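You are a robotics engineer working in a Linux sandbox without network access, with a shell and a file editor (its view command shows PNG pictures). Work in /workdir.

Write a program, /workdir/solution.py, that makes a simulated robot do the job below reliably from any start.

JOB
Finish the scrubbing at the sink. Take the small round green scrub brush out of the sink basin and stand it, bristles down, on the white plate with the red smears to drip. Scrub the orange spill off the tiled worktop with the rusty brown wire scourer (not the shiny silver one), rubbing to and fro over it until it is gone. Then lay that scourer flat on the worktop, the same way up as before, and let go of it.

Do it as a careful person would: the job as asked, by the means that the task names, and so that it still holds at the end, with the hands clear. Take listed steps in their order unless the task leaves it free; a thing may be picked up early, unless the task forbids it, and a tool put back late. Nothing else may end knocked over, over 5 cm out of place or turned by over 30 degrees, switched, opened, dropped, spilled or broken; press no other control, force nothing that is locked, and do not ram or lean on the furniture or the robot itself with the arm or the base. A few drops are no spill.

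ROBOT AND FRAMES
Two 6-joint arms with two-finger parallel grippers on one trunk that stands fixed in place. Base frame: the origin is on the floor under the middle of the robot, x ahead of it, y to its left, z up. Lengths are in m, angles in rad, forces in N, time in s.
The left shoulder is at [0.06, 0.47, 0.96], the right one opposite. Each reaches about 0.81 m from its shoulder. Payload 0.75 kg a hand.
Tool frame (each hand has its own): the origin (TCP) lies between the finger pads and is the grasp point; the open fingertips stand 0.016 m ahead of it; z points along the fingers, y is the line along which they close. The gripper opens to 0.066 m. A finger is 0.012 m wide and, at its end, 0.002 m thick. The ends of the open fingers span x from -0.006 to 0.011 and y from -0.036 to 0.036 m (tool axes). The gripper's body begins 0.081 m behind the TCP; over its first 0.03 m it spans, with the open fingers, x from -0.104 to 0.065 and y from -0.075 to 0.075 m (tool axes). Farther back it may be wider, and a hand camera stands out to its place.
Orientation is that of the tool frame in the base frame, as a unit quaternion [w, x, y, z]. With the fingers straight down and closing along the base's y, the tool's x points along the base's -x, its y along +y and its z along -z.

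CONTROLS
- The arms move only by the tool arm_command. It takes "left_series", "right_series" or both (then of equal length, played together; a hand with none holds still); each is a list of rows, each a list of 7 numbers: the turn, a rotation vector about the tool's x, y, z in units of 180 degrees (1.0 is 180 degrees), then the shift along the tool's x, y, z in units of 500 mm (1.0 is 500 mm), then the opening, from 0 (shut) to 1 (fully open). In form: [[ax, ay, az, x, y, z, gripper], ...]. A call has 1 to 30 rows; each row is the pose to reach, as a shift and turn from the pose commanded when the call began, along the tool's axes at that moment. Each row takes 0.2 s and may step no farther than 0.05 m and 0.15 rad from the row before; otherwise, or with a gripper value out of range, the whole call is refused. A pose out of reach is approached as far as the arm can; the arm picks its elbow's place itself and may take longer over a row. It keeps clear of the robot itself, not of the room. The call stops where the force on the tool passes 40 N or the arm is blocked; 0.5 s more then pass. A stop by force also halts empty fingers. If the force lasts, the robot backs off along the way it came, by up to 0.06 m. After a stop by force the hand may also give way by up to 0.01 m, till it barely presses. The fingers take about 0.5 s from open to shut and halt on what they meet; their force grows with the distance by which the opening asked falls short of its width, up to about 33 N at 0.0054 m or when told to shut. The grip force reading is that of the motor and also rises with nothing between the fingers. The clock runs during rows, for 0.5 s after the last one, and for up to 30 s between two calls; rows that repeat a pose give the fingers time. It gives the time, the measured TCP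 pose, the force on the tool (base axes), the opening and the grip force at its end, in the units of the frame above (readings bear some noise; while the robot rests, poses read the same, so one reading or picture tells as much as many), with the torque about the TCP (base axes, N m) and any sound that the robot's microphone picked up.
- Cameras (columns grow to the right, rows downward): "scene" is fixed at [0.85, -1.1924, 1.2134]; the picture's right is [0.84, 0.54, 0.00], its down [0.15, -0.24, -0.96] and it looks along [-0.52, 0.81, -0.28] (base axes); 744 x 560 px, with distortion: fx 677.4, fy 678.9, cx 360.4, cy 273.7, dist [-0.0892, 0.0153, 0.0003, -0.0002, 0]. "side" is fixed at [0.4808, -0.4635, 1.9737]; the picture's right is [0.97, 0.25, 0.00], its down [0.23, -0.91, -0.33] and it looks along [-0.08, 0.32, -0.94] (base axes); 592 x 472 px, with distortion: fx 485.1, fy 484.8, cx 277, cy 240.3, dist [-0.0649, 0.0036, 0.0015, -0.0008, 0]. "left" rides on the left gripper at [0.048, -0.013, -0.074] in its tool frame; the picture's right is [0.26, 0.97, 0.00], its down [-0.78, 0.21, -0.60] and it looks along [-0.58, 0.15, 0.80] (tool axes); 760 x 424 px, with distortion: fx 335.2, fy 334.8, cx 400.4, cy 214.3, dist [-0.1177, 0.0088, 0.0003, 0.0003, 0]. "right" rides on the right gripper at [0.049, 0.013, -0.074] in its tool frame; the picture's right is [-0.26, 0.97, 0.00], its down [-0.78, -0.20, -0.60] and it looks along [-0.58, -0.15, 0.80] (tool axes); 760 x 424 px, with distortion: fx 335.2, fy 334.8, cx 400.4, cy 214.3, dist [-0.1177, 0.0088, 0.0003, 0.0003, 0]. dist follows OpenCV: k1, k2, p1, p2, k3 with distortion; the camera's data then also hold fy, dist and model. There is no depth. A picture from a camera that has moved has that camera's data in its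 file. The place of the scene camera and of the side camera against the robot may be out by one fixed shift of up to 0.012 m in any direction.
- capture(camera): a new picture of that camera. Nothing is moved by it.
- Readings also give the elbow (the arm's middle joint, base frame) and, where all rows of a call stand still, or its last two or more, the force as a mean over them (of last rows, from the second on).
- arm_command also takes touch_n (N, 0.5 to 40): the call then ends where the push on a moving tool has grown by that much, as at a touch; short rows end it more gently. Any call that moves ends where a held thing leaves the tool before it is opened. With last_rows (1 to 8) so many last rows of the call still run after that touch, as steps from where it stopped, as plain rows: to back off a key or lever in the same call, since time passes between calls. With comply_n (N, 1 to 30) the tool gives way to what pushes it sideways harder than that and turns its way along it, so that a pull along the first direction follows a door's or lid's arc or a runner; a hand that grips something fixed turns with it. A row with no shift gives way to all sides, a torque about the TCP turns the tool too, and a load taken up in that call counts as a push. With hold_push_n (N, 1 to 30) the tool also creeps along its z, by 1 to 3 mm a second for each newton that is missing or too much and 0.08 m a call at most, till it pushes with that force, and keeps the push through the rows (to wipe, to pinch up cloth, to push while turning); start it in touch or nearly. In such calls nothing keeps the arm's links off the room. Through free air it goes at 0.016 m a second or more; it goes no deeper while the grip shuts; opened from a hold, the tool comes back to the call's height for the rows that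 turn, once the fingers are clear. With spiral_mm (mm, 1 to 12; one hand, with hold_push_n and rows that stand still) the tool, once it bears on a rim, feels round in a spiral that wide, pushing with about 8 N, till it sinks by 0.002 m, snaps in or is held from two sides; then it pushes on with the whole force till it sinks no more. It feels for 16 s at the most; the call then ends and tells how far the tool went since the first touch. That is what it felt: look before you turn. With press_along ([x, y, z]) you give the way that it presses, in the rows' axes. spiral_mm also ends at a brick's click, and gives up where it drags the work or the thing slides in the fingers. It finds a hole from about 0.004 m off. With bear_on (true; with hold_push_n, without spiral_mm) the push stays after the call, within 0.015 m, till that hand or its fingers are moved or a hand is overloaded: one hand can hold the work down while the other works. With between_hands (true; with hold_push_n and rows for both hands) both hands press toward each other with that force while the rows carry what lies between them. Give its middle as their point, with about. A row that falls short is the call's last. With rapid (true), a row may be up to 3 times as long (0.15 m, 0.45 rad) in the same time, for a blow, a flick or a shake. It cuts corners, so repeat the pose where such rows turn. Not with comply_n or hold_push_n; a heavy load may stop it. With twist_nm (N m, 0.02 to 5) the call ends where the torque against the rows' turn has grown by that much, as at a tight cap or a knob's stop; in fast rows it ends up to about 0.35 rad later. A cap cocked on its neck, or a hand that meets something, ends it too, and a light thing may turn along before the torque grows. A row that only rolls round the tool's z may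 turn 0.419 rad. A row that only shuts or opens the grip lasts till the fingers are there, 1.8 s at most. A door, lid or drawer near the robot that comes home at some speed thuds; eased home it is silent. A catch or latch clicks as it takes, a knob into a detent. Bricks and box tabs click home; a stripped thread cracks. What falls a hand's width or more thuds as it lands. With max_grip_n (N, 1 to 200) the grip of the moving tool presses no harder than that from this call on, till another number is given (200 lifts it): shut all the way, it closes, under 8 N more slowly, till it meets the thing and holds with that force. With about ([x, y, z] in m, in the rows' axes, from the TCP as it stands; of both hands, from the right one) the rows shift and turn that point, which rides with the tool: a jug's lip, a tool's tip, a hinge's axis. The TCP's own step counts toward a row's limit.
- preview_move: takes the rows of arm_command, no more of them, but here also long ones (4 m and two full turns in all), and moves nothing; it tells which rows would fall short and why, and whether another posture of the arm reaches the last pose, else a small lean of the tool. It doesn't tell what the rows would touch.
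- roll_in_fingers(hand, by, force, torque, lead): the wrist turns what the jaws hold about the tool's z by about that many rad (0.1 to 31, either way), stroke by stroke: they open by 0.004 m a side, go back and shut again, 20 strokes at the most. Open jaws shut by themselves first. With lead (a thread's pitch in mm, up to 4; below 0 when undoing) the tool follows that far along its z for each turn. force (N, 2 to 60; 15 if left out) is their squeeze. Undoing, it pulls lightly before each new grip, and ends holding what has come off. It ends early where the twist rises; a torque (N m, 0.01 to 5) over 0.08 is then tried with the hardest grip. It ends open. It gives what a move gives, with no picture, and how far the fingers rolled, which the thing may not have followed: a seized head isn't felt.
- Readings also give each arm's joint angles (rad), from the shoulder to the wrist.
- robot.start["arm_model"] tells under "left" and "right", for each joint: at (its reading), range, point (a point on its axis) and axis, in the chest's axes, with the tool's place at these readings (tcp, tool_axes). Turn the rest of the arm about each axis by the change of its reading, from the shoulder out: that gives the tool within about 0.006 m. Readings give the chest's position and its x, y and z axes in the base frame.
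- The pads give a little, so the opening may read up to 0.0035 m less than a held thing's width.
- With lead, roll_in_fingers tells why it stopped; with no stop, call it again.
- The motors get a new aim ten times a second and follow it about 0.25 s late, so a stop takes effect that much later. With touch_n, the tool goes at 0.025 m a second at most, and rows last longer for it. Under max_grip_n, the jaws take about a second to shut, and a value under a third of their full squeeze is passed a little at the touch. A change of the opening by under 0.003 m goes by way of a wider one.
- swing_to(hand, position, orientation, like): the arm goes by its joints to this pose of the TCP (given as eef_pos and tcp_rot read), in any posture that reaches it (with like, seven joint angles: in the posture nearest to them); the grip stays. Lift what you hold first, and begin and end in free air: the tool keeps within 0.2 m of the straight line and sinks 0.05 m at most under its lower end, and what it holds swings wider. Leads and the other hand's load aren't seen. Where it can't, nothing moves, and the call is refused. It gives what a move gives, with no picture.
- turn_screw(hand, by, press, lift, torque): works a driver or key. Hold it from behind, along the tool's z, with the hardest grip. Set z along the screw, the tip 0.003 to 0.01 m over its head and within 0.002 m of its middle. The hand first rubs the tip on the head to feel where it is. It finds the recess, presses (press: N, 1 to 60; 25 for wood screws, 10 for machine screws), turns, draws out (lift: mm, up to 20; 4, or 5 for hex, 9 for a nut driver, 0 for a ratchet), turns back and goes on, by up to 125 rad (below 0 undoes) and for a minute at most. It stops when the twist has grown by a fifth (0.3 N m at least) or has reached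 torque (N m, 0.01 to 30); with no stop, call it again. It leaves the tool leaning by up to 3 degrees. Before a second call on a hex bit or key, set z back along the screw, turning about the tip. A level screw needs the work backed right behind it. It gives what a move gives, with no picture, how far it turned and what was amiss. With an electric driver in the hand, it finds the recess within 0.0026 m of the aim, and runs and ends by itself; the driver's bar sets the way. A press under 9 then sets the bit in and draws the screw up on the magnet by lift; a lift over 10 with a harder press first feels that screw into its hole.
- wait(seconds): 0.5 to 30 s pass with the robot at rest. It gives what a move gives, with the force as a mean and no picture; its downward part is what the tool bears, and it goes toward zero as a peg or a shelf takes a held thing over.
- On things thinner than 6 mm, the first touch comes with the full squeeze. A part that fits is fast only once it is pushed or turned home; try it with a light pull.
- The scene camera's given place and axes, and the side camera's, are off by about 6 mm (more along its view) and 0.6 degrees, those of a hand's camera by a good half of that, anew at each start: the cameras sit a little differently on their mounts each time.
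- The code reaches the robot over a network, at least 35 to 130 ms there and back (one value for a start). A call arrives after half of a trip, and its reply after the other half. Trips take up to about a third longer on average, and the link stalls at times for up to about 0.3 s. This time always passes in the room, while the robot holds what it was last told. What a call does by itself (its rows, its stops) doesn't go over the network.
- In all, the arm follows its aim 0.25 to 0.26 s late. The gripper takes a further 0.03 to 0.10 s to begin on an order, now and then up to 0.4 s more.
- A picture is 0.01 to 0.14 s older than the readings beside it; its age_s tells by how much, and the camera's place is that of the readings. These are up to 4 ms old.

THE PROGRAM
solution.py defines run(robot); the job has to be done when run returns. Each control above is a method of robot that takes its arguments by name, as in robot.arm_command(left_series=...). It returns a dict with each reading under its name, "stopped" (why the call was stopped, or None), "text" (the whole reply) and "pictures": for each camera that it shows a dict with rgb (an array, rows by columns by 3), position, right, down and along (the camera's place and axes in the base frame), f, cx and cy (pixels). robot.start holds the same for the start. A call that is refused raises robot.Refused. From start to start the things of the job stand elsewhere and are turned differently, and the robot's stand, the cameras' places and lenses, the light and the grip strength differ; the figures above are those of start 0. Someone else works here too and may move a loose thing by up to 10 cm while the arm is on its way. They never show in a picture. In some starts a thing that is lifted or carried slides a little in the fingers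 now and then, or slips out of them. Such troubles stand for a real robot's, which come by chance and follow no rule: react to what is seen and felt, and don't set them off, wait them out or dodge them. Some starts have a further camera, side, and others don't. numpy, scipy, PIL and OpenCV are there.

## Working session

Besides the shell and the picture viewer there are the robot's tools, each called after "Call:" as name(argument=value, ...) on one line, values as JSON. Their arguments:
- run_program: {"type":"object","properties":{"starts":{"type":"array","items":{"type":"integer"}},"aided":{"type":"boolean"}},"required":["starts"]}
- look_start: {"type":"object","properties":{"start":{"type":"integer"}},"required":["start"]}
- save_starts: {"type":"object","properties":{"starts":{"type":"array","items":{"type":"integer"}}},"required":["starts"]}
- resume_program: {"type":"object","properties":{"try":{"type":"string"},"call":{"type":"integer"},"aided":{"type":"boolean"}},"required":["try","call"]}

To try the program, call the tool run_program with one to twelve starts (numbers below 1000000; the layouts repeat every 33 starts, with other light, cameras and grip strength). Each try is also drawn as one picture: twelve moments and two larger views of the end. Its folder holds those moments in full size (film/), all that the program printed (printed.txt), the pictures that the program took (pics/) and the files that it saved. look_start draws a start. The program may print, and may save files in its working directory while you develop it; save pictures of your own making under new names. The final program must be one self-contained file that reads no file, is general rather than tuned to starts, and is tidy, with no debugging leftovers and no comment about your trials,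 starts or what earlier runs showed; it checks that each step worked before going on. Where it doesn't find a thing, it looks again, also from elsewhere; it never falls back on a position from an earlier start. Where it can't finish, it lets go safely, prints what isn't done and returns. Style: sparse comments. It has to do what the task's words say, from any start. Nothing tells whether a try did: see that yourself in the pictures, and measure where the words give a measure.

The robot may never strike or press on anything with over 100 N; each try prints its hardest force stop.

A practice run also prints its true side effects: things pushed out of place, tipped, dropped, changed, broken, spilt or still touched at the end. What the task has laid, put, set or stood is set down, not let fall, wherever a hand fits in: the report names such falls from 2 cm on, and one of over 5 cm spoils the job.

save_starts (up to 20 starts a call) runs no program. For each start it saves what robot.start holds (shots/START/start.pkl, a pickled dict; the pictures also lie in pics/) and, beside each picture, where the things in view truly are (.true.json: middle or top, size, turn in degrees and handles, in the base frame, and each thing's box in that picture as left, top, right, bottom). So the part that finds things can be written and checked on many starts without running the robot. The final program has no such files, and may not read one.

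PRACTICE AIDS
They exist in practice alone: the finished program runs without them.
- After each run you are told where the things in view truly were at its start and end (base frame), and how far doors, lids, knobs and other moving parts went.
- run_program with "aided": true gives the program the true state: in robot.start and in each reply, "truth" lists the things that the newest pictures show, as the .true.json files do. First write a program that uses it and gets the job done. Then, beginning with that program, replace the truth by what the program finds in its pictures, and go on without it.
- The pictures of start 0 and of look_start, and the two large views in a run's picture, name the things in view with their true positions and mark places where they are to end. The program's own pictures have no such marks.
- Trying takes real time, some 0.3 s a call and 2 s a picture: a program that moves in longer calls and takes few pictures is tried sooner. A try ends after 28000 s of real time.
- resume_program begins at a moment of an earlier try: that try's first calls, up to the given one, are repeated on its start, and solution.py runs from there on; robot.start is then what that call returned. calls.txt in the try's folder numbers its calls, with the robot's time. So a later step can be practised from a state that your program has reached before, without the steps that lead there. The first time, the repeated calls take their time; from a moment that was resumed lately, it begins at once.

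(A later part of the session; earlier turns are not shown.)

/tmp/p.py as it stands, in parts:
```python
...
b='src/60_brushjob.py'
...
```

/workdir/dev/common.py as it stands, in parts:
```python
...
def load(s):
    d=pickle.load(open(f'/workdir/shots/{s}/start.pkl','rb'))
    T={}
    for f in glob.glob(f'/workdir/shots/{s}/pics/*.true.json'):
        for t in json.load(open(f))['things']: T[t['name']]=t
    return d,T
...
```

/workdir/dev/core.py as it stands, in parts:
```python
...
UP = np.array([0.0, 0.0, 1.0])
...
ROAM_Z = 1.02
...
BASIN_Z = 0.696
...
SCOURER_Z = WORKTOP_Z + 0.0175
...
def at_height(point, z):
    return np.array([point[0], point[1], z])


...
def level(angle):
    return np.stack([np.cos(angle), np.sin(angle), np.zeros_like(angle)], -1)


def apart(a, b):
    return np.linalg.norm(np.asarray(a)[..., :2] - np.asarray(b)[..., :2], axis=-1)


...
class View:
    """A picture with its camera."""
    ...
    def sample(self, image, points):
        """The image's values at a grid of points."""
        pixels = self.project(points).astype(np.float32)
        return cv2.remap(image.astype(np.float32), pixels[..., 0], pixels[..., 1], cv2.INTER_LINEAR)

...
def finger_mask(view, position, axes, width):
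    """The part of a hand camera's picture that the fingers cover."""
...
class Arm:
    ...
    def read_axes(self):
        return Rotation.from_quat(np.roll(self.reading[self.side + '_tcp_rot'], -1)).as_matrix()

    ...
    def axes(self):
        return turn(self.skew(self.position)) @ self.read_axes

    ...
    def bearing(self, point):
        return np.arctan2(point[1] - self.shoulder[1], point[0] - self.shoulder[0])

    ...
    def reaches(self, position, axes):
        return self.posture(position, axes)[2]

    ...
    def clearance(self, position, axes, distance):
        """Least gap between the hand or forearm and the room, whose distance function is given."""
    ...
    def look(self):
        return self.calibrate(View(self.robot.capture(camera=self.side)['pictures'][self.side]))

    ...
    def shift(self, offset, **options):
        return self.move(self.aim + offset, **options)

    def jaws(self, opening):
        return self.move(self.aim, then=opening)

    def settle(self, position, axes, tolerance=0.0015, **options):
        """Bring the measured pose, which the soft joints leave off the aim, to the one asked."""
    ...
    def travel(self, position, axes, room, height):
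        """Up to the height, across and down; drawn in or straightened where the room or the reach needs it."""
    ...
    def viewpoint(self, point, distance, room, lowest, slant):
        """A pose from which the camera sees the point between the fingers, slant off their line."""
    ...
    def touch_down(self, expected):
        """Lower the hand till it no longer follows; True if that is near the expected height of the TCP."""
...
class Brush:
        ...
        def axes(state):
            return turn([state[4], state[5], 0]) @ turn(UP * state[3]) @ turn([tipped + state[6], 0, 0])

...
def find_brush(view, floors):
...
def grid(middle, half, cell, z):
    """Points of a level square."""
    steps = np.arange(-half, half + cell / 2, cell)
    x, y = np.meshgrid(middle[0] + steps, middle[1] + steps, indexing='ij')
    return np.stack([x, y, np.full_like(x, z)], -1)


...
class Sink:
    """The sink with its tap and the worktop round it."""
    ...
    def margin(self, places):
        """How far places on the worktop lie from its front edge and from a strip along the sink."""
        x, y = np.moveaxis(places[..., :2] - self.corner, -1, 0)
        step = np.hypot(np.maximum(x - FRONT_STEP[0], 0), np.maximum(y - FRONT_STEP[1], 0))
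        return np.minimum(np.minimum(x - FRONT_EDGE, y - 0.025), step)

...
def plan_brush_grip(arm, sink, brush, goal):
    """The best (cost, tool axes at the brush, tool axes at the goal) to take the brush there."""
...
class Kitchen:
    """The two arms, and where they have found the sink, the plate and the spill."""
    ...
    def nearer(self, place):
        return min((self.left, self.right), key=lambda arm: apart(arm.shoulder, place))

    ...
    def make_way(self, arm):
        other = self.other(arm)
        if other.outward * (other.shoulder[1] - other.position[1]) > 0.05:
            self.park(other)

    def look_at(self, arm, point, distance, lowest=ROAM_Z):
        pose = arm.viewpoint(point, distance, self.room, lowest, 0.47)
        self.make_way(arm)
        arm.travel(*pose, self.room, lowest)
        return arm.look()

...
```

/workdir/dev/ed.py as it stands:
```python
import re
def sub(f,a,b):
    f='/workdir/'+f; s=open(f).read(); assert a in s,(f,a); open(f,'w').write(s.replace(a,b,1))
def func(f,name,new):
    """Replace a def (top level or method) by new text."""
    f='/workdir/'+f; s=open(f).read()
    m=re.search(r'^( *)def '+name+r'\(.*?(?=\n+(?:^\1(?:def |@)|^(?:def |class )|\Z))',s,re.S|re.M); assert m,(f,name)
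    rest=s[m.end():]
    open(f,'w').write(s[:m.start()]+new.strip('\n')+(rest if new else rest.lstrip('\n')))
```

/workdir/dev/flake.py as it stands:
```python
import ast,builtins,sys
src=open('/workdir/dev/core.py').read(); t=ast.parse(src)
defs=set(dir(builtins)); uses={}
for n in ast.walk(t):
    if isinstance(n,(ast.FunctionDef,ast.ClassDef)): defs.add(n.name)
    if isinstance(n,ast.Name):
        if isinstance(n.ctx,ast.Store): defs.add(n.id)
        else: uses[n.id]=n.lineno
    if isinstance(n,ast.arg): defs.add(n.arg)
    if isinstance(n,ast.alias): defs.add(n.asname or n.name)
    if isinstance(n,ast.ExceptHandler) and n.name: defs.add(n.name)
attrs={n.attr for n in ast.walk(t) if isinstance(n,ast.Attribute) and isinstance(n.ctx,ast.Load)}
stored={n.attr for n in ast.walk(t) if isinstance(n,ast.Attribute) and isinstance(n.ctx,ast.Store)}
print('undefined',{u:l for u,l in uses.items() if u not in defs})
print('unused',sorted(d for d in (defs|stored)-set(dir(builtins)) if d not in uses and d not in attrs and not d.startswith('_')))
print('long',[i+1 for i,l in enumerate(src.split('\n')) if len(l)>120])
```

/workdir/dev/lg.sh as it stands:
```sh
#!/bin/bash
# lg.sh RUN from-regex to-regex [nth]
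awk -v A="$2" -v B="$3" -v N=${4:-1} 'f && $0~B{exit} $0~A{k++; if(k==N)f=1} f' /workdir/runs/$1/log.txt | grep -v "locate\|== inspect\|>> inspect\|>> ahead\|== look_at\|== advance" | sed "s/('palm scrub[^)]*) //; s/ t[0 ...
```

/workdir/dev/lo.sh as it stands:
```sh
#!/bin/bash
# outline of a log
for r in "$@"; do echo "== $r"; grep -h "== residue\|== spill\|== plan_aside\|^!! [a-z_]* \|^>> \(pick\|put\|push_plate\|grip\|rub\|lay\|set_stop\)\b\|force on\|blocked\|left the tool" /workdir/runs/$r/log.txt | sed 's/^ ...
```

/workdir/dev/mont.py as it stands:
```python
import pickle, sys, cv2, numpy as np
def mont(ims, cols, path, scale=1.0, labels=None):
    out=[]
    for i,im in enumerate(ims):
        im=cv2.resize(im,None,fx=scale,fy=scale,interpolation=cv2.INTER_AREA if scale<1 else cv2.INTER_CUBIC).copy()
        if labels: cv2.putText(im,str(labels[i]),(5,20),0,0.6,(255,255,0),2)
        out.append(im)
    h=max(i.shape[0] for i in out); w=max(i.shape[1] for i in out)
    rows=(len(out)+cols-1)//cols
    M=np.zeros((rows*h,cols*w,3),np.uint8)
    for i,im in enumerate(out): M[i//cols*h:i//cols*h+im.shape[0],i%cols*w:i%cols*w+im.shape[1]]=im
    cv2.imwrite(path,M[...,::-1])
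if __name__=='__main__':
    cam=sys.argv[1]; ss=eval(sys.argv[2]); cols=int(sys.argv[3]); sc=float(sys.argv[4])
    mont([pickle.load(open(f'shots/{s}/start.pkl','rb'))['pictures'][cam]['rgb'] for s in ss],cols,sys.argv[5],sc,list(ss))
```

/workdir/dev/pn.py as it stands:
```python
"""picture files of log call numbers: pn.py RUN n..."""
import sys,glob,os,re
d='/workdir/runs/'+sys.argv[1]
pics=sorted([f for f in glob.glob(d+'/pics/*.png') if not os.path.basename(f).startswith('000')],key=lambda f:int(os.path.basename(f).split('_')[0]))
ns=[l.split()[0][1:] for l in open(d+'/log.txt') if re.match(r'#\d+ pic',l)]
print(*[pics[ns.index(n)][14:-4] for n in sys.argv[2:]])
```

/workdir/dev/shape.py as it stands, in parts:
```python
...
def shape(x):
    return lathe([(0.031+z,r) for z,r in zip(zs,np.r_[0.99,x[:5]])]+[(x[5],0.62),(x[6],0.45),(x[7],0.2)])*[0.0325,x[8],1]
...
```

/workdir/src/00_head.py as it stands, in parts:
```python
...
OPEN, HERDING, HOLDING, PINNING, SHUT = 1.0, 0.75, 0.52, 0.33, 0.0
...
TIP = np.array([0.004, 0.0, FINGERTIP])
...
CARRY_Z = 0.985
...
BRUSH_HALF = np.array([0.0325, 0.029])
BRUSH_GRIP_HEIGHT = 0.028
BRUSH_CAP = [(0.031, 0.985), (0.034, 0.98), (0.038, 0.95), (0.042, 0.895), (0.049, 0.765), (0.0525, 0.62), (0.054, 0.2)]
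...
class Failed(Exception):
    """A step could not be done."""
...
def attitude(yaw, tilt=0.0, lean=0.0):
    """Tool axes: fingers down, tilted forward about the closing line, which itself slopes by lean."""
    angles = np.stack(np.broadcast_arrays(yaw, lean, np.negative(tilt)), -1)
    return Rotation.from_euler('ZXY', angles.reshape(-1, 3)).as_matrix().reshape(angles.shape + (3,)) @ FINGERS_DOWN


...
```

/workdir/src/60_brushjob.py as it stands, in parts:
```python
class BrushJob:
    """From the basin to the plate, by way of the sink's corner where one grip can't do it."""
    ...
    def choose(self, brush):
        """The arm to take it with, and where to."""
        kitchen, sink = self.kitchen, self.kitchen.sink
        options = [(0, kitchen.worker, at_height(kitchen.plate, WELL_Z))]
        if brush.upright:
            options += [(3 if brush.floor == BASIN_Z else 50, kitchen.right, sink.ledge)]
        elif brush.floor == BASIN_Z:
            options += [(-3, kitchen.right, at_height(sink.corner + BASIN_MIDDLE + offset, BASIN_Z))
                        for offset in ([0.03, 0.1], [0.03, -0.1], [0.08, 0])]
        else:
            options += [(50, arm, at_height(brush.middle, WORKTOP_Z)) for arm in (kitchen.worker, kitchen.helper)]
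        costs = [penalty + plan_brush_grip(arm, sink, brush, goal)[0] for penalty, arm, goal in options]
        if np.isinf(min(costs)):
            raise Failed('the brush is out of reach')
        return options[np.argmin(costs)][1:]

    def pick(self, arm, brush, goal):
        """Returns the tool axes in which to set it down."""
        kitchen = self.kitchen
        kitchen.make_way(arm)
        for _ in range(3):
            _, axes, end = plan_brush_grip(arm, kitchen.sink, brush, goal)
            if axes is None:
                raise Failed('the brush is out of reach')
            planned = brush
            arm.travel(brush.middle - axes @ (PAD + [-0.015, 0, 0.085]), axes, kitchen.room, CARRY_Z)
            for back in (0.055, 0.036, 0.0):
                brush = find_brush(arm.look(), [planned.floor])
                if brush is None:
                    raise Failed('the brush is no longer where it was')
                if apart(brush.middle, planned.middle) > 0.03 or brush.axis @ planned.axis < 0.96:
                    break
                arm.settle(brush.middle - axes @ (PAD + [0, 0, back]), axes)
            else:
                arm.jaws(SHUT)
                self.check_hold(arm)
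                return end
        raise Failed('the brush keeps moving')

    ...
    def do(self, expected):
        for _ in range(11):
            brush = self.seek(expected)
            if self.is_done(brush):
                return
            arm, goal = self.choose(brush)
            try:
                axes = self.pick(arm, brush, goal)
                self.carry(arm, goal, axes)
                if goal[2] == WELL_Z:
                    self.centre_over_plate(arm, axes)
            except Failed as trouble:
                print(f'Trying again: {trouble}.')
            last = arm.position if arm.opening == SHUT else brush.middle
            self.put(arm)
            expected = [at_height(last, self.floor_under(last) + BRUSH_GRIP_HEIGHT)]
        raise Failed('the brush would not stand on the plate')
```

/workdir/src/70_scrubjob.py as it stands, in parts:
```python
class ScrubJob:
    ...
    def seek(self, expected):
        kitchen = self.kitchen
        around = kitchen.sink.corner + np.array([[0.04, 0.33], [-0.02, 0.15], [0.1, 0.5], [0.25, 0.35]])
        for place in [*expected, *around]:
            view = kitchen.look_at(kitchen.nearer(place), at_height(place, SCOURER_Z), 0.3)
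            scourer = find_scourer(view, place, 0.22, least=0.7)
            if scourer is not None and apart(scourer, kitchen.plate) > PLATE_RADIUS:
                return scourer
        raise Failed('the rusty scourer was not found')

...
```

```bash
cd /workdir; python3 dev/ws.py 044; dev/lo.sh 044_start120 044_start125 044_start128 044_start130; dev/lg.sh 044_start124 "^>> pick" "^>> park" | cut -c1-260; grep -A40 "^>> seek ()" runs/044_start129/log.txt | tail -30 | cut -c1-150
```

```text
044:120 r seat 0 h 7 w 36 F13 36 36 36 36 .. 36 | dz/Fz -0/-2 0/7 0/4 0/6 | (16 -6 9) (19 1 5)
044:125 l seat -5 h 5 w 38 F12 36 36 36 36 .. 36 | dz/Fz 3/0 1/3 2/1 2/3 | (7 1 -4) (6 -0 -4)
044:128 r seat 0 h 10 w 38 F13 37 37 37 37 .. 37 | dz/Fz 3/0 2/-2 0/1 2/-2 | (8 -3 3) (11 0 1)
044:130 r seat -2 h 5 w 37 F12 37 36 36 37 .. 36 | dz/Fz 0/3 0/10 1/12 0/8 | (14 -8 7) (20 -5 -2)
== 044_start120
spill [.413 -.107] contrast .39 1758 False; spill [.396 -.082] contrast .38 3039 True; pick; put; R3283h2 [.000 -.000]; push_plate[.582 -.077]; R3332h0 [.001 .000]; grip; set_stop; !! the scourer did not come between the fingers; lay; R3109h1720 [.000 .002]; grip; set_stop; rub0.034; #199 r STOP(left the tool); #201 r STOP(left the tool); A [.469 -.162]; R353h343 [.033 -.040]; A [.305 -.089]; R12h7 [.020 -.014]; rub0.029; #224 r STOP(left the tool); A [.467 -.163]; R19h7 [.025 .014]; A [.455 -.151]; R17h7 [.024 .008]; rub0.024; A [.379 -.029]; R7h7 [.012 -.069]; A [.379 -.029]; R7h7 [.012 -.069]; lay; R0h0 ; 
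== 044_start125
spill [.402 .209] contrast .36 2712 False; spill [.390 .211] contrast .35 3068 True; pick; put; pick; put; R3321h10 [-.000 -.001]; push_plate[.573 .219]; R3356h0 [-.000 -.001]; grip; #95 l STOP(force on); set_stop; #136 l STOP(left the tool); rub0.034; A [.468 .347]; R0h0 ; lay; R0h0 ; 
== 044_start128
spill [.411 -.105] contrast .38 1736 False; spill [.392 -.076] contrast .38 3053 True; pick; put; R3319h3 [.000 -.002]; push_plate[.577 -.072]; R3394h0 [.001 -.003]; grip; set_stop; rub0.034; A [.464 -.157]; R636h636 [.034 -.044]; A [.299 -.080]; R14h14 [.008 -.075]; lay; R0h0 ; 
== 044_start130
spill [.413 -.111] contrast .38 1334 False; spill [.391 -.071] contrast .38 2951 True; pick; #29 r STOP(left the tool); !! the right hand lost what it held; put; pick; put; #53 r STOP(force on); R3267h0 [.001 -.002]; push_plate[.576 -.066]; R3260h0 [.0 -.002]; grip; set_stop; rub0.034; #167 r STOP(force on); A [.459 -.150]; R284h284 [.032 -.053]; A [.384 -.147]; R103h103 [.021 -.066]; lay; R0h0 ; 

>> pick right Brush{middle=[.6715 -.2066 .7233] yaw=2.004 axes=y115 t180 axis=[.002 .0013 1.0] upright=True floor=.696 m
 == plan_brush_grip (4.983 y68 t35 <y53 t35 l-5>)
#16 r n17 [.6404 -.2565 .7859] y68 t36 lag [-4.4 2.5 .1] Fz 5.5 | right S[.367 .304 .92] 150.0 0)
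 == find_brush Brush{middle=[.7168 -.1952 .7205] yaw=-1.142 axes=y-65 t180 axis=[-.002 -.0014 1.0] upright=True floor=
 == plan_brush_grip (11.73 y28 t40 <y53 t40 l0>)
#18 r n23 [.6546 -.2237 .7793] y28 t40 lag [-5.7 1.2 1.4] Fz 7.1 | right S[.367 .304 .92] 150.0 0)
 == find_brush Brush{middle=[.737 -.1884 .722] yaw=1.967 axes=y113 t180 axis=[.0004 .0013 1.0] upright=True floor=.696
#20 r n4 [.7101 -.2037 .7661] y27 t40 lag [-3.3 1.2 1.4] Fz 5.0 
#21 r n1 [.7098 -.2026 .7654] y28 t40 lag [-1.2 2.3 .8] Fz -2.6 
#22 r n1 [.7078 -.2034 .7624] y28 t40 lag [-1.1 2.6 -2.9] Fz -8.3 | right S[.367 .304 .92] 150.0 0)
 == find_brush Brush{middle=[.7361 -.1896 .7223] yaw=1.918 axes=y110 t180 axis=[.0062 .0065 1.0] upright=True floor=.6
#24 r n2 [.7162 -.2001 .756] y27 t40 lag [-2.5 1.8 1.3] Fz 6.5 
#25 r n1 [.7176 -.1975 .7515] y28 t40 lag [-2.5 3.6 1.0] Fz 6.8 
#26 r n1 [.718 -.1971 .7516] y28 t40 lag [-2.1 5.8 .9] Fz -1.2 | right S[.367 .304 .92] 150.0 0)
 == find_brush Brush{middle=[.7364 -.1898 .7221] yaw=-1.198 axes=y-69 t-180 axis=[.008 .0033 1.0] upright=True floor=.
#28 r n3 [.7201 -.1986 .7512] y27 t40 lag [-10.3 -.2 26.5] Fz 7.3 out of reach
#29 r n1 [.7213 -.1976 .7519] y27 t41 lag [1.2 1.0 .7] Fz 1.9 w .0 16.0 {'then': .0} 
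!! pick the brush is not in the fingers
>> put right
#30 r n1 [.7211 -.1977 .7516] y27 t41 lag [1.0 .9 .4] Fz -1.5 {'then': 1.0} 
#31 r n6 [.6781 -.2181 .796] y27 t40 lag [-1.8 1.2 -8.7] Fz -7.6 
>> floor_under [.7213 -.1976 .7519]
 == floor_under .696
>> seek ([.7213 -.1976 .724])
>> look_at right [.7213 -.1976 .724] .36 .985
#32 r n13 [.5687 -.2262 .9889] y23 t6 lag [.6 -1.6 -.3] Fz -7.9 | right S[.367 .304 .92] 150.0 0)
 == find_brush Brush{middle=[.7511 -.1835 .7238] yaw=2.224 axes=y127 t-180 axis=[-.0 -.0001 1.0] upright=True floor=.6
>> glimpses View
 == glimpses generator
 == seek Brush{middle=[.7511 -.1835 .7238] yaw=2.224 axes=y127 t-180 axis=[-.0 -.0001 1.0] upright=True floor=.696 mis
>> is_done Brush{middle=[.7511 -.1835 .7238] yaw=2.224 axes=y127 t-180 axis=[-.0 -.0001 1.0] upright=True floor=.696 mis
 == is_done False
>> choose Brush{middle=[.7511 -.1835 .7238] yaw=2.224 axes=y127 t-180 axis=[-.0 -.0001 1.0] upright=True floor=.696 misf
 == plan_brush_grip (inf)
 == plan_brush_grip (inf)
!! choose the brush is out of reach
!! do the brush is out of reach
>> seek ()
>> look_at left [0.4339, 0.1025, 0.9205] 0.3
#64 l n6 t95.7 [0.3587, 0.1468, 1.1174] <y-45 t1 l-0> lag [-0.7, 2.1, 3.4] F [-12.7, 14.3, -13.2] w 0.066 0.0  
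#65 pic left ('palm scrub', [0.58, -0.067, 0.936], -117.0, 0) ('worn rusty', [0.312, 0.146, 0.92], 134.0, 0)
   == look_at View
   == find_scourer None
>> look_at right [0.3739, -0.0775, 0.9205] 0.3
>> park left
#66 l n12 t99.0 [0.31, 0.4711, 1.0834] <y-0 t1 l-1> lag [0.0, 1.0, 3.4] F [11.0, 0.6, 6.8] w 0.066 0.0  
#67 r n12 t102.1 [0.3172, -0.1129, 1.1243] <y51 t-6 l-0> lag [-0.1, -0.1, 3.0] F [-11.9, -18.5, -14.7] w 0.066 0.2  
#68 pic right ('palm scrub', [0.58, -0.067, 0.936], -117.0, 0) ('worn rusty', [0.312, 0.146, 0.92], 134.0, 0)
   == look_at View
   == find_scourer None
>> look_at left [0.4939, 0.2725, 0.9205] 0.3
>> park right
#69 r n12 t105.4 [0.3076, -0.4704, 1.083] <y-0 t1 l0> lag [-2.4, -0.5, 3.0] F [12.2, 1.6, 7.7] w 0.066 0.0  
#70 l n8 t107.7 [0.4262, 0.2817, 1.124] <y-24 t-5 l-1> lag [-1.2, 3.3, 2.7] F [-15.2, 8.1, -11.4] w 0.066 0.1  
#71 pic left ('palm scrub', [0.58, -0.067, 0.936], -117.0, 0) ('worn rusty', [0.312, 0.146, 0.92], 134.0, 0)
   == look_at View
   == find_scourer None
>> look_at left [0.6439, 0.1225, 0.9205] 0.3
#72 l n5 t109.5 [0.5117, 0.1754, 1.0813] <y-31 t17 l-1> lag [-3.9, 2.3, 0.4] F [-13.2, 9.6, -5.6] w 0.066 0.1  
#73 pic left ('palm scrub', [0.58, -0.067, 0.936], -117.0, 0) ('worn rusty', [0.312, 0.146, 0.92], 134.0, 0)
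   == look_at View
   == find_scourer None
!! seek the rusty scourer was not found
!! do the rusty scourer was not found
>> park right
>> park left
#74 l n13 t113.0 [0.3098, 0.469, 1.0831] <y-0 t1 l-1> lag [-0.2, -1.1, 3.1] F [10.8, -0.5, 4.4] w 0.066 0.0  
```

```bash
cd /workdir/dev; python3 pn.py 044_start129 65 68 71; cat v.py; python3 v.py 2 1 $(python3 pn.py 044_start129 65 68 71 73)
```

```text
044_start129/pics/078_left 044_start129/pics/082_right 044_start129/pics/086_left
import sys,glob
from common import *
fs=[f for n in sys.argv[3:] for f in sorted(glob.glob(f'/workdir/runs/{n}*.png')+glob.glob(f'/workdir/runs/{n}*.jpg'))]
mont([cv2.imread(f)[...,::-1] for f in fs],int(sys.argv[1]),'/workdir/dev/m1.jpg',float(sys.argv[2]),[f.split('start')[1].split('/')[0]+':'+os.path.basename(f)[:-4] for f in fs])
```

View /workdir/dev/m1.jpg

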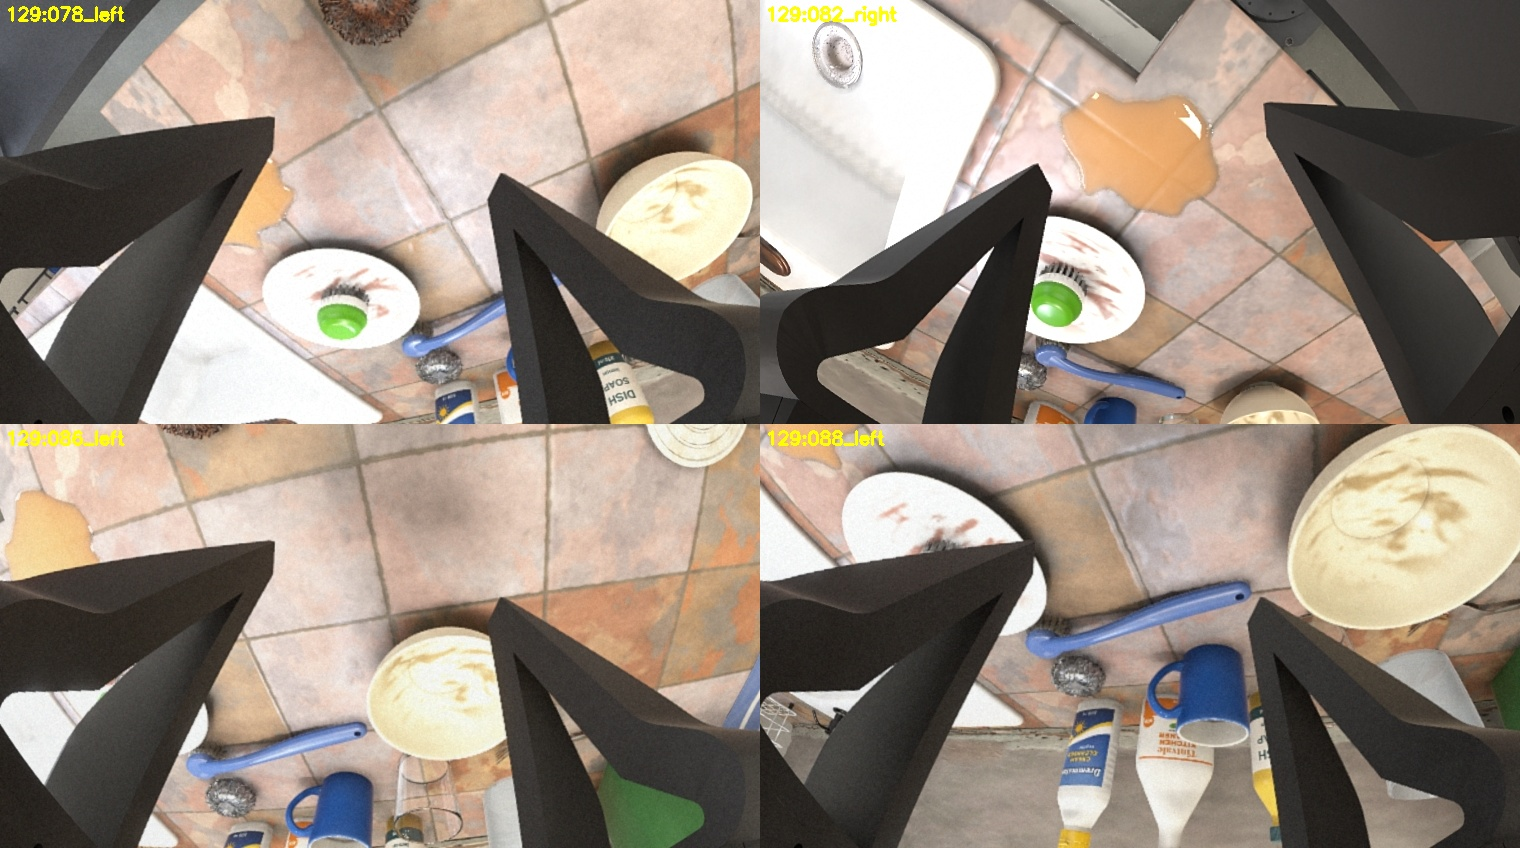

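```bash
cd /workdir/dev; cat common.py | head -40; python3 - <<'E'
import json,glob,numpy as np
out=[]
for s in range(33):
    T={}
    for f in glob.glob(f'/workdir/shots/{s}/pics/*.true.json'):
        d=json.load(open(f)); d=d if isinstance(d,list) else d.get('things',d)
        for t in d: T[t['name']]=t.get('centre') or t.get('top')
    p=np.array(T['side plate']); sc=T.get('worn rusty scourer'); b=T.get('palm scrub brush')
    out.append((s,p[:2].tolist(),None if sc is None else np.round(np.array(sc)-p,3)[:2].tolist(), None if b is None else b[:2]))
for o in out: print(*o,end=' | ')
E
```

```text
import pickle, json, glob, sys, os, cv2
import numpy as np
sys.path.insert(0,'/workdir/dev')
from mont import mont
def load(s):
    d=pickle.load(open(f'/workdir/shots/{s}/start.pkl','rb'))
    T={}
    for f in glob.glob(f'/workdir/shots/{s}/pics/*.true.json'):
        for t in json.load(open(f))['things']: T[t['name']]=t
    return d,T
def loadpic(path):
    p=json.load(open(path[:-4]+'.json'))
    for k in ('position','right','down','along','dist'): p[k]=np.array(p[k],float)
    p['rgb']=cv2.imread(path)[...,::-1].copy()
    return p
def project(p,X):
    X=np.asarray(X,float); R=np.array([p['right'],p['down'],p['along']])
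    c=(X-p['position'])@R.T
    z=np.maximum(c[...,2],1e-6)
    x=c[...,0]/z;y=c[...,1]/z
    k1,k2,p1,p2,k3=p['dist']; r2=x*x+y*y
    g=1+k1*r2+k2*r2**2+k3*r2**3
    u=p['f']*(x*g+2*p1*x*y+p2*(r2+2*x*x))+p['cx']; v=p['fy']*(y*g+p1*(r2+2*y*y)+2*p2*x*y)+p['cy']
    bad=(c[...,2]<1e-3)|(r2>4)
    return np.stack([np.where(bad,-1e4,u),np.where(bad,-1e4,v)],-1)
def rays(p,uv):
    uv=np.asarray(uv,float).reshape(-1,1,2)
    K=np.array([[p['f'],0,p['cx']],[0,p['fy'],p['cy']],[0,0,1]])
    n=cv2.undistortPointsIter(uv,K,np.array(p['dist'],float),None,None,(3,50,1e-9)).reshape(-1,2)
    R=np.array([p['right'],p['down'],p['along']])
    d=np.c_[n,np.ones(len(n))]@R
    return d/np.linalg.norm(d,axis=1,keepdims=True)
def onplane(p,uv,z):
    d=rays(p,uv); t=(z-p['position'][2])/d[:,2]
    return p['position']+d*t[:,None]
def ortho(p,x0,x1,y0,y1,z,res):
    xs=x1-res*np.arange(round((x1-x0)/res)); ys=y1-res*np.arange(round((y1-y0)/res))
    G=np.stack(np.meshgrid(xs,ys,indexing='ij')+(np.full((len(xs),len(ys)),z),),-1)
    uv=project(p,G).astype(np.float32)
    return cv2.remap(p['rgb'],uv[...,0],uv[...,1],cv2.INTER_CUBIC)
0 [0.55, -0.08] [-0.146, 0.185] [0.68, -0.418] | 1 [0.55, 0.12] [-0.074, 0.183] [0.659, -0.24] | 2 [0.55, -0.08] [-0.177, 0.28] [0.7, -0.432] | 3 [0.55, -0.08] [-0.1, 0.239] [0.558, -0.39] | 4 [0.55, 0.22] [-0.121, 0.178] [0.526, -0.195] | 5 [0.6, 0.17] [-0.196, 0.124] [0.57, -0.289] | 6 [0.55, -0.08] [-0.153, 0.252] [0.692, -0.435] | 7 [0.55, -0.08] [-0.113, 0.2] [0.605, -0.372] | 8 [0.55, 0.12] [-0.225, 0.155] [0.63, -0.262] | 9 [0.55, 0.12] [-0.168, 0.175] [0.501, -0.174] | 10 [0.55, 0.17] [-0.103, 0.244] [0.538, -0.183] | 11 [0.55, -0.08] [-0.195, 0.276] [0.643, -0.409] | 12 [0.55, 0.12] [-0.094, 0.253] [0.561, -0.23] | 13 [0.55, -0.08] [-0.182, 0.122] [0.509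, -0.405] | 14 [0.55, 0.12] [-0.159, 0.115] [0.694, -0.185] | 15 [0.6, 0.17] [0.013, 0.165] [0.598, -0.141] | 16 [0.55, 0.17] [-0.208, 0.166] [0.553, -0.161] | 17 [0.55, 0.12] [-0.12, 0.248] [0.54, -0.185] | 18 [0.55, -0.08] [-0.064, 0.206] [0.592, -0.448] | 19 [0.55, -0.08] [-0.25, 0.2] [0.539, -0.465] | 20 [0.55, 0.12] [-0.236, 0.112] [0.629, -0.222] | 21 [0.55, -0.08] [-0.26, 0.106] [0.621, -0.42] | 22 [0.55, 0.12] [-0.101, 0.206] [0.533, -0.184] | 23 [0.6, 0.17] [-0.224, 0.115] [0.617, -0.226] | 24 [0.55, 0.12] [-0.208, 0.232] [0.716, -0.213] | 25 [0.55, 0.17] [-0.183, 0.134] [0.675, -0.209] | 26 [0.55, 0.22] [-0.256, 0.12] [0.553, -0.177] | 27 [0.55, 0.22] [-0.221, 0.132] [0.512, -0.126] | 28 [0.55, -0.08] [-0.107, 0.241] [0.52, -0.411] | 29 [0.55, -0.08] [-0.158, 0.226] [0.549, -0.425] | 30 [0.55, -0.08] [-0.238, 0.226] [0.577, -0.385] | 31 [0.55, -0.08] [-0.179, 0.122] [0.671, -0.392] | 32 [0.55, -0.08] [-0.157, 0.237] [0.649, -0.415] | 
```

```bash
cd /workdir/dev; cat > tcov.py <<'E'
from common import load
from core import *
class R: pass
def cover(start, places):
    d,T=load(start); r=R(); r.start=d; k=Kitchen(r)
    plate=np.array(T['side plate']['centre'][:2]); k.sink=Sink(plate-[0.156,0.148])
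    G=grid(k.sink.corner+[0.1,0.3],0.35,0.02,SCOURER_Z); n=np.zeros(G.shape[:2],int); first=n-1
    for i,o in enumerate(places):
        place=k.sink.corner+o; arm=k.nearer(place)
        try: pos,ax=arm.viewpoint(at_height(place,SCOURER_Z),DIST,k.room,ROAM_Z,0.47)
        except Failed: print('no view',start,o); continue
        v=View(d['pictures'][arm.side]); rel=ax@arm.read_axes.T
        v.position=pos+rel@(v.position-arm.position); v.axes=v.axes@rel.T
        v.hidden|=finger_mask(v,pos,ax,0.066)
        ok=np.mean([v.sample(~v.hidden,G+0.033*level(a))>0.99 for a in np.arange(12)/12*2*np.pi],0)>0.8
        ok&=apart(G,place)<0.22
        first[ok&(first<0)]=i; n+=ok
    on=(k.sink.margin(G)>0.0)&(apart(G,plate)>0.11)
    return [''.join(str(n[a,b]) if on[a,b] else ' ' for b in range(n.shape[1]))+'|'+''.join(('.' if first[a,b]<0 else 'abcdefgh'[first[a,b]]) if on[a,b] else ' ' for b in range(n.shape[1])) for a in range(n.shape[0])],G-at_height(k.sink.corner,0)
DIST=0.33
P=np.array([[-0.03, 0.35], [0.1, 0.35], [-0.04, 0.15], [0.04, 0.5], [0.06, 0.2], [0.25, 0.4]])
A,G=cover(0,P); B,_=cover(4,P); cover(1,P); cover(5,P)
print(G[0,0],G[1,0],G[0,-1])
for i,(a,b) in enumerate(zip(A,B)):
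    if a.strip('| '): print('%5.2f'%G[i,0,0],a,'||',b)
E
python3 tcov.py
```

```text
[-0.25   -0.05    0.9205] [-0.23   -0.05    0.9205] [-0.25    0.65    0.9205]
-0.13         1111100002211110000000000000|        ccccc....aaaaaa............. ||         1111111111111111111111011110|        ccccccaaaaaaaaaaaaaaaa.dddd.
-0.11         1111100112212211000000000000|        ccccc..eeaaaaaaa............ ||         1122222211111111111111211111|        ccaaaaaaaaaaaaaaaaaaaaaddddd
-0.09         1111111221122222210000000000|        ccccccebbaaaaaaaaa.......... ||         1122222222211111111122211111|        ccaaaaaaaaaaaaaaaaaaaaaddddd
-0.07         1111123312112222222110000000|        ccccccbbbaaaaaaaaaadd....... ||         2211111222222111111222211111|        cccccccaaaaaaaaaaaaaaaaddddd
-0.05     11111112222333311112222221111100|    cccccccccccaaaaaaaaaaaaaaddddd.. ||     12222222221122222111122222211111|    ecccccccccccaaaaaaaaaaaaaaaddddd
-0.03     11111122233223333111222222211111|    cccccccccaaaaaaaaaaaaaaaaaaddddd ||     11112222222233322112232221211100|    ccccccccccccaaaaaaaaaabbbdaddd..
-0.01     11111223333222333211222222211111|    cccccccaaaaaaaaaaaaaaaaaaaaddddd ||     11111222222233334443322222111100|    ccccccccccccaaaaaaaaabbbbbdddd..
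 0.01     11122233333322333222222222211111|    ccccccaaaaaaaaaaaaaaaaaaaaaddddd ||     11111223333344455444322222211000|    cccccccbbbbbaaaaaaaaabbbbbbdd...
 0.03     12222233333333333223322222211111|    ccccccaaaaaaaaaaaaaaaaaaaaaddddd ||     11111233322335555444322222210000|    ccccccbbbbbaaaaaaaaaabbbbbbd....
 0.05     11111   333334443222222222211111|    eeeee   aaaaaaaaaaabbbbaaaaddddd ||     11111   322334554344322222211000|    ccccc   bbbaaaaaaaaaabbbbbbdd...
 0.07     111       3344443322222332111111|    eee       aaaaaaaabbbbbaaadddddd ||     111       1334343333332222211100|    ccc       eaaaaaaaaaaabbbbbddd..
 0.09     11         444433433222233210000|    ee         aaaaaaabbbbbbaabd.... ||     11         223333333331113311110|    cc         aaaaaaaaaaadddbbdddd.
 0.11     1          555534333222222200000|    e          aaaaaabbbbbbbbbb..... ||     1          232222233221222211111|    c          aaaaaaaaaaadddddddddd
 0.13     1           54455442222222200000|    e           aaaaabbbbbbbbbb..... ||     1           32222223333222221111|    c           aaaaaaaaaaaddddddddd
 0.15     1           34555443333222200000|    e           aaaaabbbbbbbbbb..... ||     1           22223333333222222111|    e           aaaaaaaaaaaddddddddd
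 0.17     1           33454442223333311000|    e           aaaabbbdddbbbbbff... ||     1           33333333322222222111|    e           aaaaaaaaaddddddddddd
 0.19     1           22234422222333311100|    e           bbbbbbdddddbbbbfff.. ||     1           22222222232222222211|    e           bbbbbbbbbbdddddddddd
 0.21     00         222233322222233211100|    ..         bbbbbbbddddddbbdfff.. ||     01         322222222232221222210|    .e         bbbbbbbbbbbddddddddd.
 0.23     00        2222232222222222211100|    ..        bbbbbbbbdddddddddfff.. ||     00        2211222222233221111100|    ..        bbbbbbbbbbbbbddddddd..
 0.25     0000     22222322211122222211100|    ....     bbbbbbbbbfffddddddfff.. ||     0001     12221222222233211100000|    ...e     ebbbbbbbbbbbbbdddd.....
 0.27     00000000012212222111111111111100|    .........ebbbbbbbfffffffffffff.. ||     00000011112211122222222100000000|    ......eeeebbbbbbbbbbbbbf........
 0.29     00000000000122222111111100011100|    ...........bbbbbbfffffff...fff.. ||     00000000000111122222221100000000|    ...........bbbbbbbbbbbff........
 0.31     00000000000112222111111000001100|    ...........ffbbbbffffff.....ff.. ||     00000000000001222222111100000000|    .............bbbbbbbffff........
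 0.33     00000000001111111111110000000000|    ..........ffffffffffff.......... ||     00000000000000111111111110000000|    ..............fffffffffff.......
 0.35     00000000001111111111110000000000|    ..........ffffffffffff.......... ||     00000000000000111111111111000000|    ..............ffffffffffff......
 0.37     00000000001111111111110000000000|    ..........ffffffffffff.......... ||     00000000000000111111111111000000|    ..............ffffffffffff......
 0.39     00000000000111111111111000000000|    ...........ffffffffffff......... ||     00000000000001111111111111100000|    .............ffffffffffffff.....
 0.41     00000000000111111111111000000000|    ...........ffffffffffff......... ||     00000000000001111111111111100000|    .............ffffffffffffff.....
 0.43     00000000000001111111111000000000|    .............ffffffffff......... ||     00000000000001111111111110000000|    .............ffffffffffff.......
 0.45     00000000000000111111111000000000|    ..............fffffffff......... ||     00000000000000111111111100000000|    ..............ffffffffff........
```

```bash
cd /workdir/dev; sed -i 's/\[0.04, 0.5\]/[-0.01, 0.5]/' tcov.py; python3 tcov.py | cut -c1-38,74-108 | head -22; cat ../src/30_brush.py | head -30; cat > tbr.py <<'E'
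from common import load
from core import *
import sys
class R: pass
for start in (0,25,4,5):
    d,T=load(start); r=R(); r.start=d; k=Kitchen(r)
    plate=np.array(T['side plate']['centre'][:2]); k.sink=Sink(plate-[0.156,0.148]); k.plate=plate
    ys=k.sink.corner[1]-np.arange(0.09,0.42,0.03)
    print(start,'y from %.2f to %.2f'%(ys[0],ys[-1]))
    for x in k.sink.corner[0]+np.r_[0.09,0.105,0.12,0.28,0.3,0.32,0.34,0.36,0.38]:
        row=[]
        for y in ys:
            b=R(); b.middle=np.array([x,y,0.723]); b.yaw=0.5; b.upright=True; b.axis=UP; b.floor=BASIN_Z
            row.append(plan_brush_grip(k.right,k.sink,b,k.sink.ledge)[0])
        print('%.3f'%x,' '.join('%3.0f'%c for c in row))
E
python3 tbr.py
```

```text
[-0.25   -0.05    0.9205] [-0.23   -0.205]
-0.13         111110000221222111100000...... ||         11111111111111111
-0.11         111110011221111211111110d..... ||         11222222111111111
-0.09         111111122111111122111111ddddd. ||         11222222222111112
-0.07         111112331211111122211111dddddd ||         22111112222221122
-0.05     1111111222233331111112222111dddddd ||     122222222211222222222
-0.03     1111112223322333311122222221addddd ||     111122222222333332222
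-0.01     1111122333322233321222222221addddd ||     111112222222344454433
 0.01     1112223333332233323322222221addddd ||     111112233333455543343
 0.03     1222223333333333333332222221add..d ||     111112333223354443333
 0.05     11111   33333444433222222220a..... ||     11111   3223334443332
 0.07     111       334445442222233210d..... ||     111       13333433332
 0.09     11         44454443322223320b..... ||     11         2233333332
 0.11     1          55554433322222220b..... ||     1          2322222332
 0.13     1           5444544222222220b..... ||     1           322222233
 0.15     1           3444544333322220b..... ||     1           222233333
 0.17     1           3344334222333331bff... ||     1           333333333
 0.19     1           2223331222233331bfff.. ||     1           222222222
 0.21     00         22223321111112211ffff.. ||     01         3222222222
 0.23     00        222223221111111111ffff.. ||     00        22112222222
 0.25     0000     2222232221111111111ffff.. ||     0001     122212222222
 0.27     0000000001221222211111111111ffff.. ||     000000111122111222222
def green_blobs(view):
    red, green, blue = np.moveaxis(blur(view.rgb, 0.8), -1, 0)
    excess = green - np.maximum(red, blue)
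    found = []
    for core in blobs(morph((excess > 0.17 * green + 4) & (green > 1.5 * blue), cv2.MORPH_OPEN, 1), 40):
        level = 0.4 * np.median(excess[core])
        found += blobs(morph(core, cv2.MORPH_DILATE, 3) & (excess > level), 30, most=1)
    return found


class Brush:
    """The brush's pose, fitted to the outline of its green cap; it stands, or is tipped by about that angle."""

    CAP, BAND = (lathe(outline) * [*BRUSH_HALF, 1] - UP * BRUSH_GRIP_HEIGHT for outline in (BRUSH_CAP, BRUSH_BAND))

    def __init__(self, silhouette, guess, floor, tipped):
        view = silhouette.view
        doubt = (0.008 + view.slack * apart(guess, view.pivot)) * (0.5 if tipped else 1)

        def axes(state):
            return turn([state[4], state[5], 0]) @ turn(UP * state[3]) @ turn([tipped + state[6], 0, 0])

        def outline(middle, frame):
            cap, band = (points @ frame.T + middle for points in (self.CAP, self.BAND))
            if not tipped:
                return silhouette.hull_misfit(cap)
            band_in_front = (view.position - middle) @ frame[:, 2] < self.CAP[0, 2]
            edge = np.maximum(silhouette.beyond(cap), -silhouette.beyond(band) if band_in_front else -np.inf)
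            return 0.7 * (edge + 0.5 / silhouette.noise)

0 y from -0.32 to -0.62
0.484  15  11   6   4   4   4   4   4   4   4   4
0.499  12   9   5   3   2   3   3   3   3   3   3
0.514  10   9   4   2   2   2   2   2   2   2   2
0.674   4   1   0   0   0   0   0   0   0   0   0
0.694   5   1   0   0   0   0   0   0   0   0   0
0.714   6   1   0   0   0   0   0   0   0   1   1
0.734   8   2   0   0   0   0   1   1   1   2   2
0.754  12   4   1   1   1   1   2   2   3   4   5
0.774 inf   7   4   4   3   4   4   5   6   9  12
25 y from -0.07 to -0.37
0.484  22  16  13  12  11   9   7   6   5   5   4
0.499  16  13  11   8   6   5   4   3   3   2   2
0.514  14  10   5   5   3   2   2   2   2   2   2
0.674 inf inf   6   2   0   0   0   0   0   0   0
0.694 inf inf  11   5   2   1   0   0   0   0   0
0.714 inf inf inf  12   6   2   1   0   0   0   0
0.734 inf inf inf inf inf   6   3   1   1   0   0
0.754 inf inf inf inf inf inf  10   5   3   2   1
0.774 inf inf inf inf inf inf inf inf  12   6   4
4 y from -0.02 to -0.32
0.484 inf inf  25  19  16  13  12  10   8   7   5
0.499 inf inf  18  15  12  11   9   8   6   4   4
0.514 inf  17  14  12  10   9   8   7   6   4   2
0.674 inf inf inf  10   4   1   0   0   0   0   0
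0.694 inf inf inf inf   9   4   1   0   0   0   0
0.714 inf inf inf inf inf  10   5   2   1   0   0
0.734 inf inf inf inf inf inf  11   5   2   1   1
0.754 inf inf inf inf inf inf inf inf   9   5   3
0.774 inf inf inf inf inf inf inf inf inf inf   9
5 y from -0.07 to -0.37
0.534 inf inf inf inf  19  17  16  14  11  12   9
0.549 inf inf  23  19  15  14  12  11  10   9   7
0.564 inf inf  23  16  14  12  10   9   8   8   7
0.724 inf inf inf inf inf inf   8   5   3   2   1
0.744 inf inf inf inf inf inf inf  11   8   6   4
0.764 inf inf inf inf inf inf inf inf inf inf  11
0.784 inf inf inf inf inf inf inf inf inf inf inf
0.804 inf inf inf inf inf inf inf inf inf inf inf
0.824 inf inf inf inf inf inf inf inf inf inf inf
```

```bash
cd /workdir; grep -m3 "== locate\|== seek_white" runs/044_start124/log.txt; cat > dev/p.py <<'E'
from ed import *
sub('src/70_scrubjob.py', """        around = kitchen.sink.corner + np.array([[0.04, 0.33], [-0.02, 0.15], [0.1, 0.5], [0.25, 0.35]])
        for place in [*expected, *around]:
            view = kitchen.look_at(kitchen.nearer(place), at_height(place, SCOURER_Z), 0.3)
""", """        around = [[-0.01, 0.35], [0.1, 0.35], [-0.04, 0.15], [-0.01, 0.5], [-0.06, 0.3], [0.06, 0.2], [0.25, 0.4]]
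        for place in [*expected, *(kitchen.sink.corner + around)]:
            view = kitchen.look_at(kitchen.nearer(place), at_height(place, SCOURER_Z), 0.32)
""")
sub('src/60_brushjob.py', """        if np.isinf(min(costs)):
            raise Failed('the brush is out of reach')
        return options[np.argmin(costs)][1:]
""", """        return options[np.argmin(costs)][1:] if min(costs) < np.inf else (None, None)

    def draw_near(self, brush):
        \"\"\"Drag a brush that stands too far off for a grip, with the fingertips on its top.\"\"\"
        kitchen, arm = self.kitchen, self.kitchen.right
        inward = -level(arm.bearing(brush.middle))
        frames = attitude(arm.bearing(brush.middle), np.arange(0.6, 1.2, 0.02))
        offsets = (BRUSH_HEIGHT - BRUSH_GRIP_HEIGHT) * UP + 0.004 * inward - frames @ TIP
        usable = (arm.reaches(brush.middle + offsets, frames)
                  & (arm.clearance(brush.middle + offsets, frames, kitchen.sink.distance) > -0.002))
        if not (brush.upright and usable.any()):
            raise Failed('the brush is out of reach')
        offset, axes = offsets[usable][0], frames[usable][0]
        kitchen.make_way(arm)
        arm.travel(brush.middle + offset + 0.025 * (UP + inward), axes, kitchen.room, CARRY_Z)
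        seen = find_brush(arm.look(), [brush.floor])
        if seen is not None and apart(seen.middle, brush.middle) < 0.02:
            arm.jaws(PINNING)
            arm.settle(seen.middle + offset + 0.015 * UP, axes, 0.004)
            arm.touch_down((seen.middle + offset)[2])
            arm.shift(0.06 * inward, step=0.006)
            arm.shift(0.04 * UP, then=OPEN)
""")
sub('src/60_brushjob.py', """            arm, goal = self.choose(brush)
""", """            arm, goal = self.choose(brush)
            if arm is None:
                self.draw_near(brush)
                expected = [brush.middle]
                continue
""")
sub('src/60_brushjob.py', """                if apart(brush.middle, planned.middle) > 0.03 or brush.axis @ planned.axis < 0.96:
                    break
""", """                leeway = 0.03 if arm.reaches(brush.middle, axes) else 0.008
                if apart(brush.middle, planned.middle) > leeway or brush.axis @ planned.axis < 0.96:
                    break
""")
sub('src/60_brushjob.py', '"""The arm to take it with, and where to."""', '"""The arm to take it with, if one can, and where to."""')
sub('src/00_head.py', "BRUSH_GRIP_HEIGHT = 0.028", "BRUSH_HEIGHT, BRUSH_GRIP_HEIGHT = 0.054, 0.028")
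E
cd dev && python3 p.py && cd ..; cat > dev/e14.py <<'E'
def _run(robot):
    k = Kitchen(robot); k.plate = np.array([0.551, 0.172]); k.sink = Sink(k.plate - [0.156, 0.148]); k.worker, k.helper = k.left, k.right
    job = BrushJob(k); expected = [np.array([0.75, -0.18, 0.724])]
    k.right.look(); k.right.look()
    for _ in range(3):
        brush = job.seek(expected); expected = [brush.middle]
        arm, goal = job.choose(brush); print(brush.middle.round(3), brush.upright, goal)
        if arm is not None: break
        job.draw_near(brush)
E
dev/build.sh dev/dbg.py dev/e14.py; python3 dev/flake.py
```

```text
   == locate ([0.3947, 0.0251], 0.9516)
   == locate ([0.3887, 0.0241], 0.6452)
   == seek_white ([0.3887, 0.0241], View)
undefined {}
unused []
long []
```

Call:
resume_program(try="044_start124", call=32, aided=true)

```text
start 124: the program ran to its end; ended at 94 s after 35 calls; force stops 0; side effects: none; picture: runs/045_start124/film.png
truly, at the start (base frame, m): palm scrub brush middle [0.675, -0.209, 0.723], turned 115.0 degrees; side plate middle [0.55, 0.17, 0.913], turned -90.0 degrees; worn rusty scourer middle [0.367, 0.304, 0.92], turned 150.0 degrees; dish brush middle [0.685, 0.325, 0.923], turned -86.0 degrees; top drawer middle [0.552, 0.37, 0.767], slid to 0.0 (shut 0.0, open 0.64); cereal bowl middle [0.6, 0.55, 0.937], turned -90.0 degrees; steel scourer middle [0.78, 0.22, 0.92], turned -90.0 degrees
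truly, at the end (base frame, m): palm scrub brush middle [0.753, -0.186, 0.723], turned 127.0 degrees; side plate middle [0.55, 0.17, 0.913], turned -90.0 degrees; worn rusty scourer middle [0.367, 0.304, 0.92], turned 150.0 degrees; mesh sink strainer middle [0.633, -0.319, 0.683], turned -90.0 degrees; temperature knob middle [0.869, -0.364, 1.018], turned to -0.0 degrees (shut 0.0, open 80.0); cereal bowl middle [0.6, 0.55, 0.937], turned -90.0 degrees; soap pump middle [0.866, -0.505, 0.961], slid to -0.0 (shut 0.0, open 0.013); rubber sink stopper middle [0.37, 0.8, 0.917], turned -90.0 degrees; top drawer middle [0.552, 0.37, 0.767], slid to 0.0 (shut 0.0, open 0.64)
truly, parts that move: top drawer slides from 0 (shut) to 640 (open) mm: 0 at the start, 0 to 0 on the way, 0 at the end; cream cleanser flip lid turns from 0 (shut) to 150 (open) degrees: -0 at the start, -0 to -0 on the way, -0 at the end; tap spout turns from 0 (shut) to 55 (open) degrees: 0 at the start, 0 to 0 on the way, 0 at the end; temperature knob turns from 0 (shut) to 80 (open) degrees: -0 at the start, -0 to -0 on the way, -0 at the end; tap lever turns from 0 (shut) to 28 (open) degrees: 0 at the start, 0 to 0 on the way, 0 at the end; soap pump slides from 0 (shut) to 13 (open) mm: -0 at the start, -0 to -0 on the way, -0 at the end
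[ 0.756 -0.19   0.727] True None
[ 0.755 -0.186  0.726] True None
[ 0.753 -0.188  0.726] True None
real 81 s; failures: []
```

```bash
cd /workdir; dev/lg.sh 045_start124 "^>> draw_near" "^>> seek" | cut -c1-200; ls runs/045_start124/film | head -20; cd dev; python3 v.py 3 0.6 045_start124/film/0[2-4] $(python3 pn.py 045_start124 6)
```

```text
>> draw_near Brush{middle=[.7555 -.1905 .7267] yaw=2.242 axes=y128 t180 axis=[-.0003 .0002 1.0] upright=True floor=.696 
#5 r n14 [.7166 -.205 .7894] y21 t48 lag [-3.2 -.1 -1.7] Fz 7.0 | right S[.367 .304 .92] 150.0 0)
 == find_brush Brush{middle=[.7546 -.1837 .7229] yaw=-.8505 axes=y-49 t-180 axis=[.0027 .0133 .9999] upright=True floo
#7 r n1 [.7166 -.2042 .7886] y22 t48 lag [-3.2 .7 -2.5] Fz 6.4 w .0215 .0 {'then': .33} 
#8 r n3 [.7431 -.192 .778] y22 t49 lag [-2.1 -2.6 -1.9] Fz 7.4 w .0215 .1 
#9 r n2 [.7437 -.1912 .7774] y22 t50 lag [-1.5 -1.8 5.3] Fz 4.2 w .0215 .1 
#10 r n2 [.7433 -.1913 .7763] y22 t50 lag [-1.9 -1.9 11.6] Fz 3.7 w .0215 .0 out of reach
#11 r n10 [.6844 -.2136 .7627] y22 t49 lag [-3.2 .1 -13.6] Fz -11.2 w .0215 .0 
#12 r n2 [.6862 -.2134 .8048] y22 t49 lag [-1.4 .3 -11.5] Fz -10.3 {'then': 1.0} 
00_0s.png
01_6s.png
02_20s.png
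03_29s.png
04_34s.png
05_46s.png
06_50s.png
07_62s.png
08_70s.png
09_78s.png
10_93s.png
11_94s.png
```

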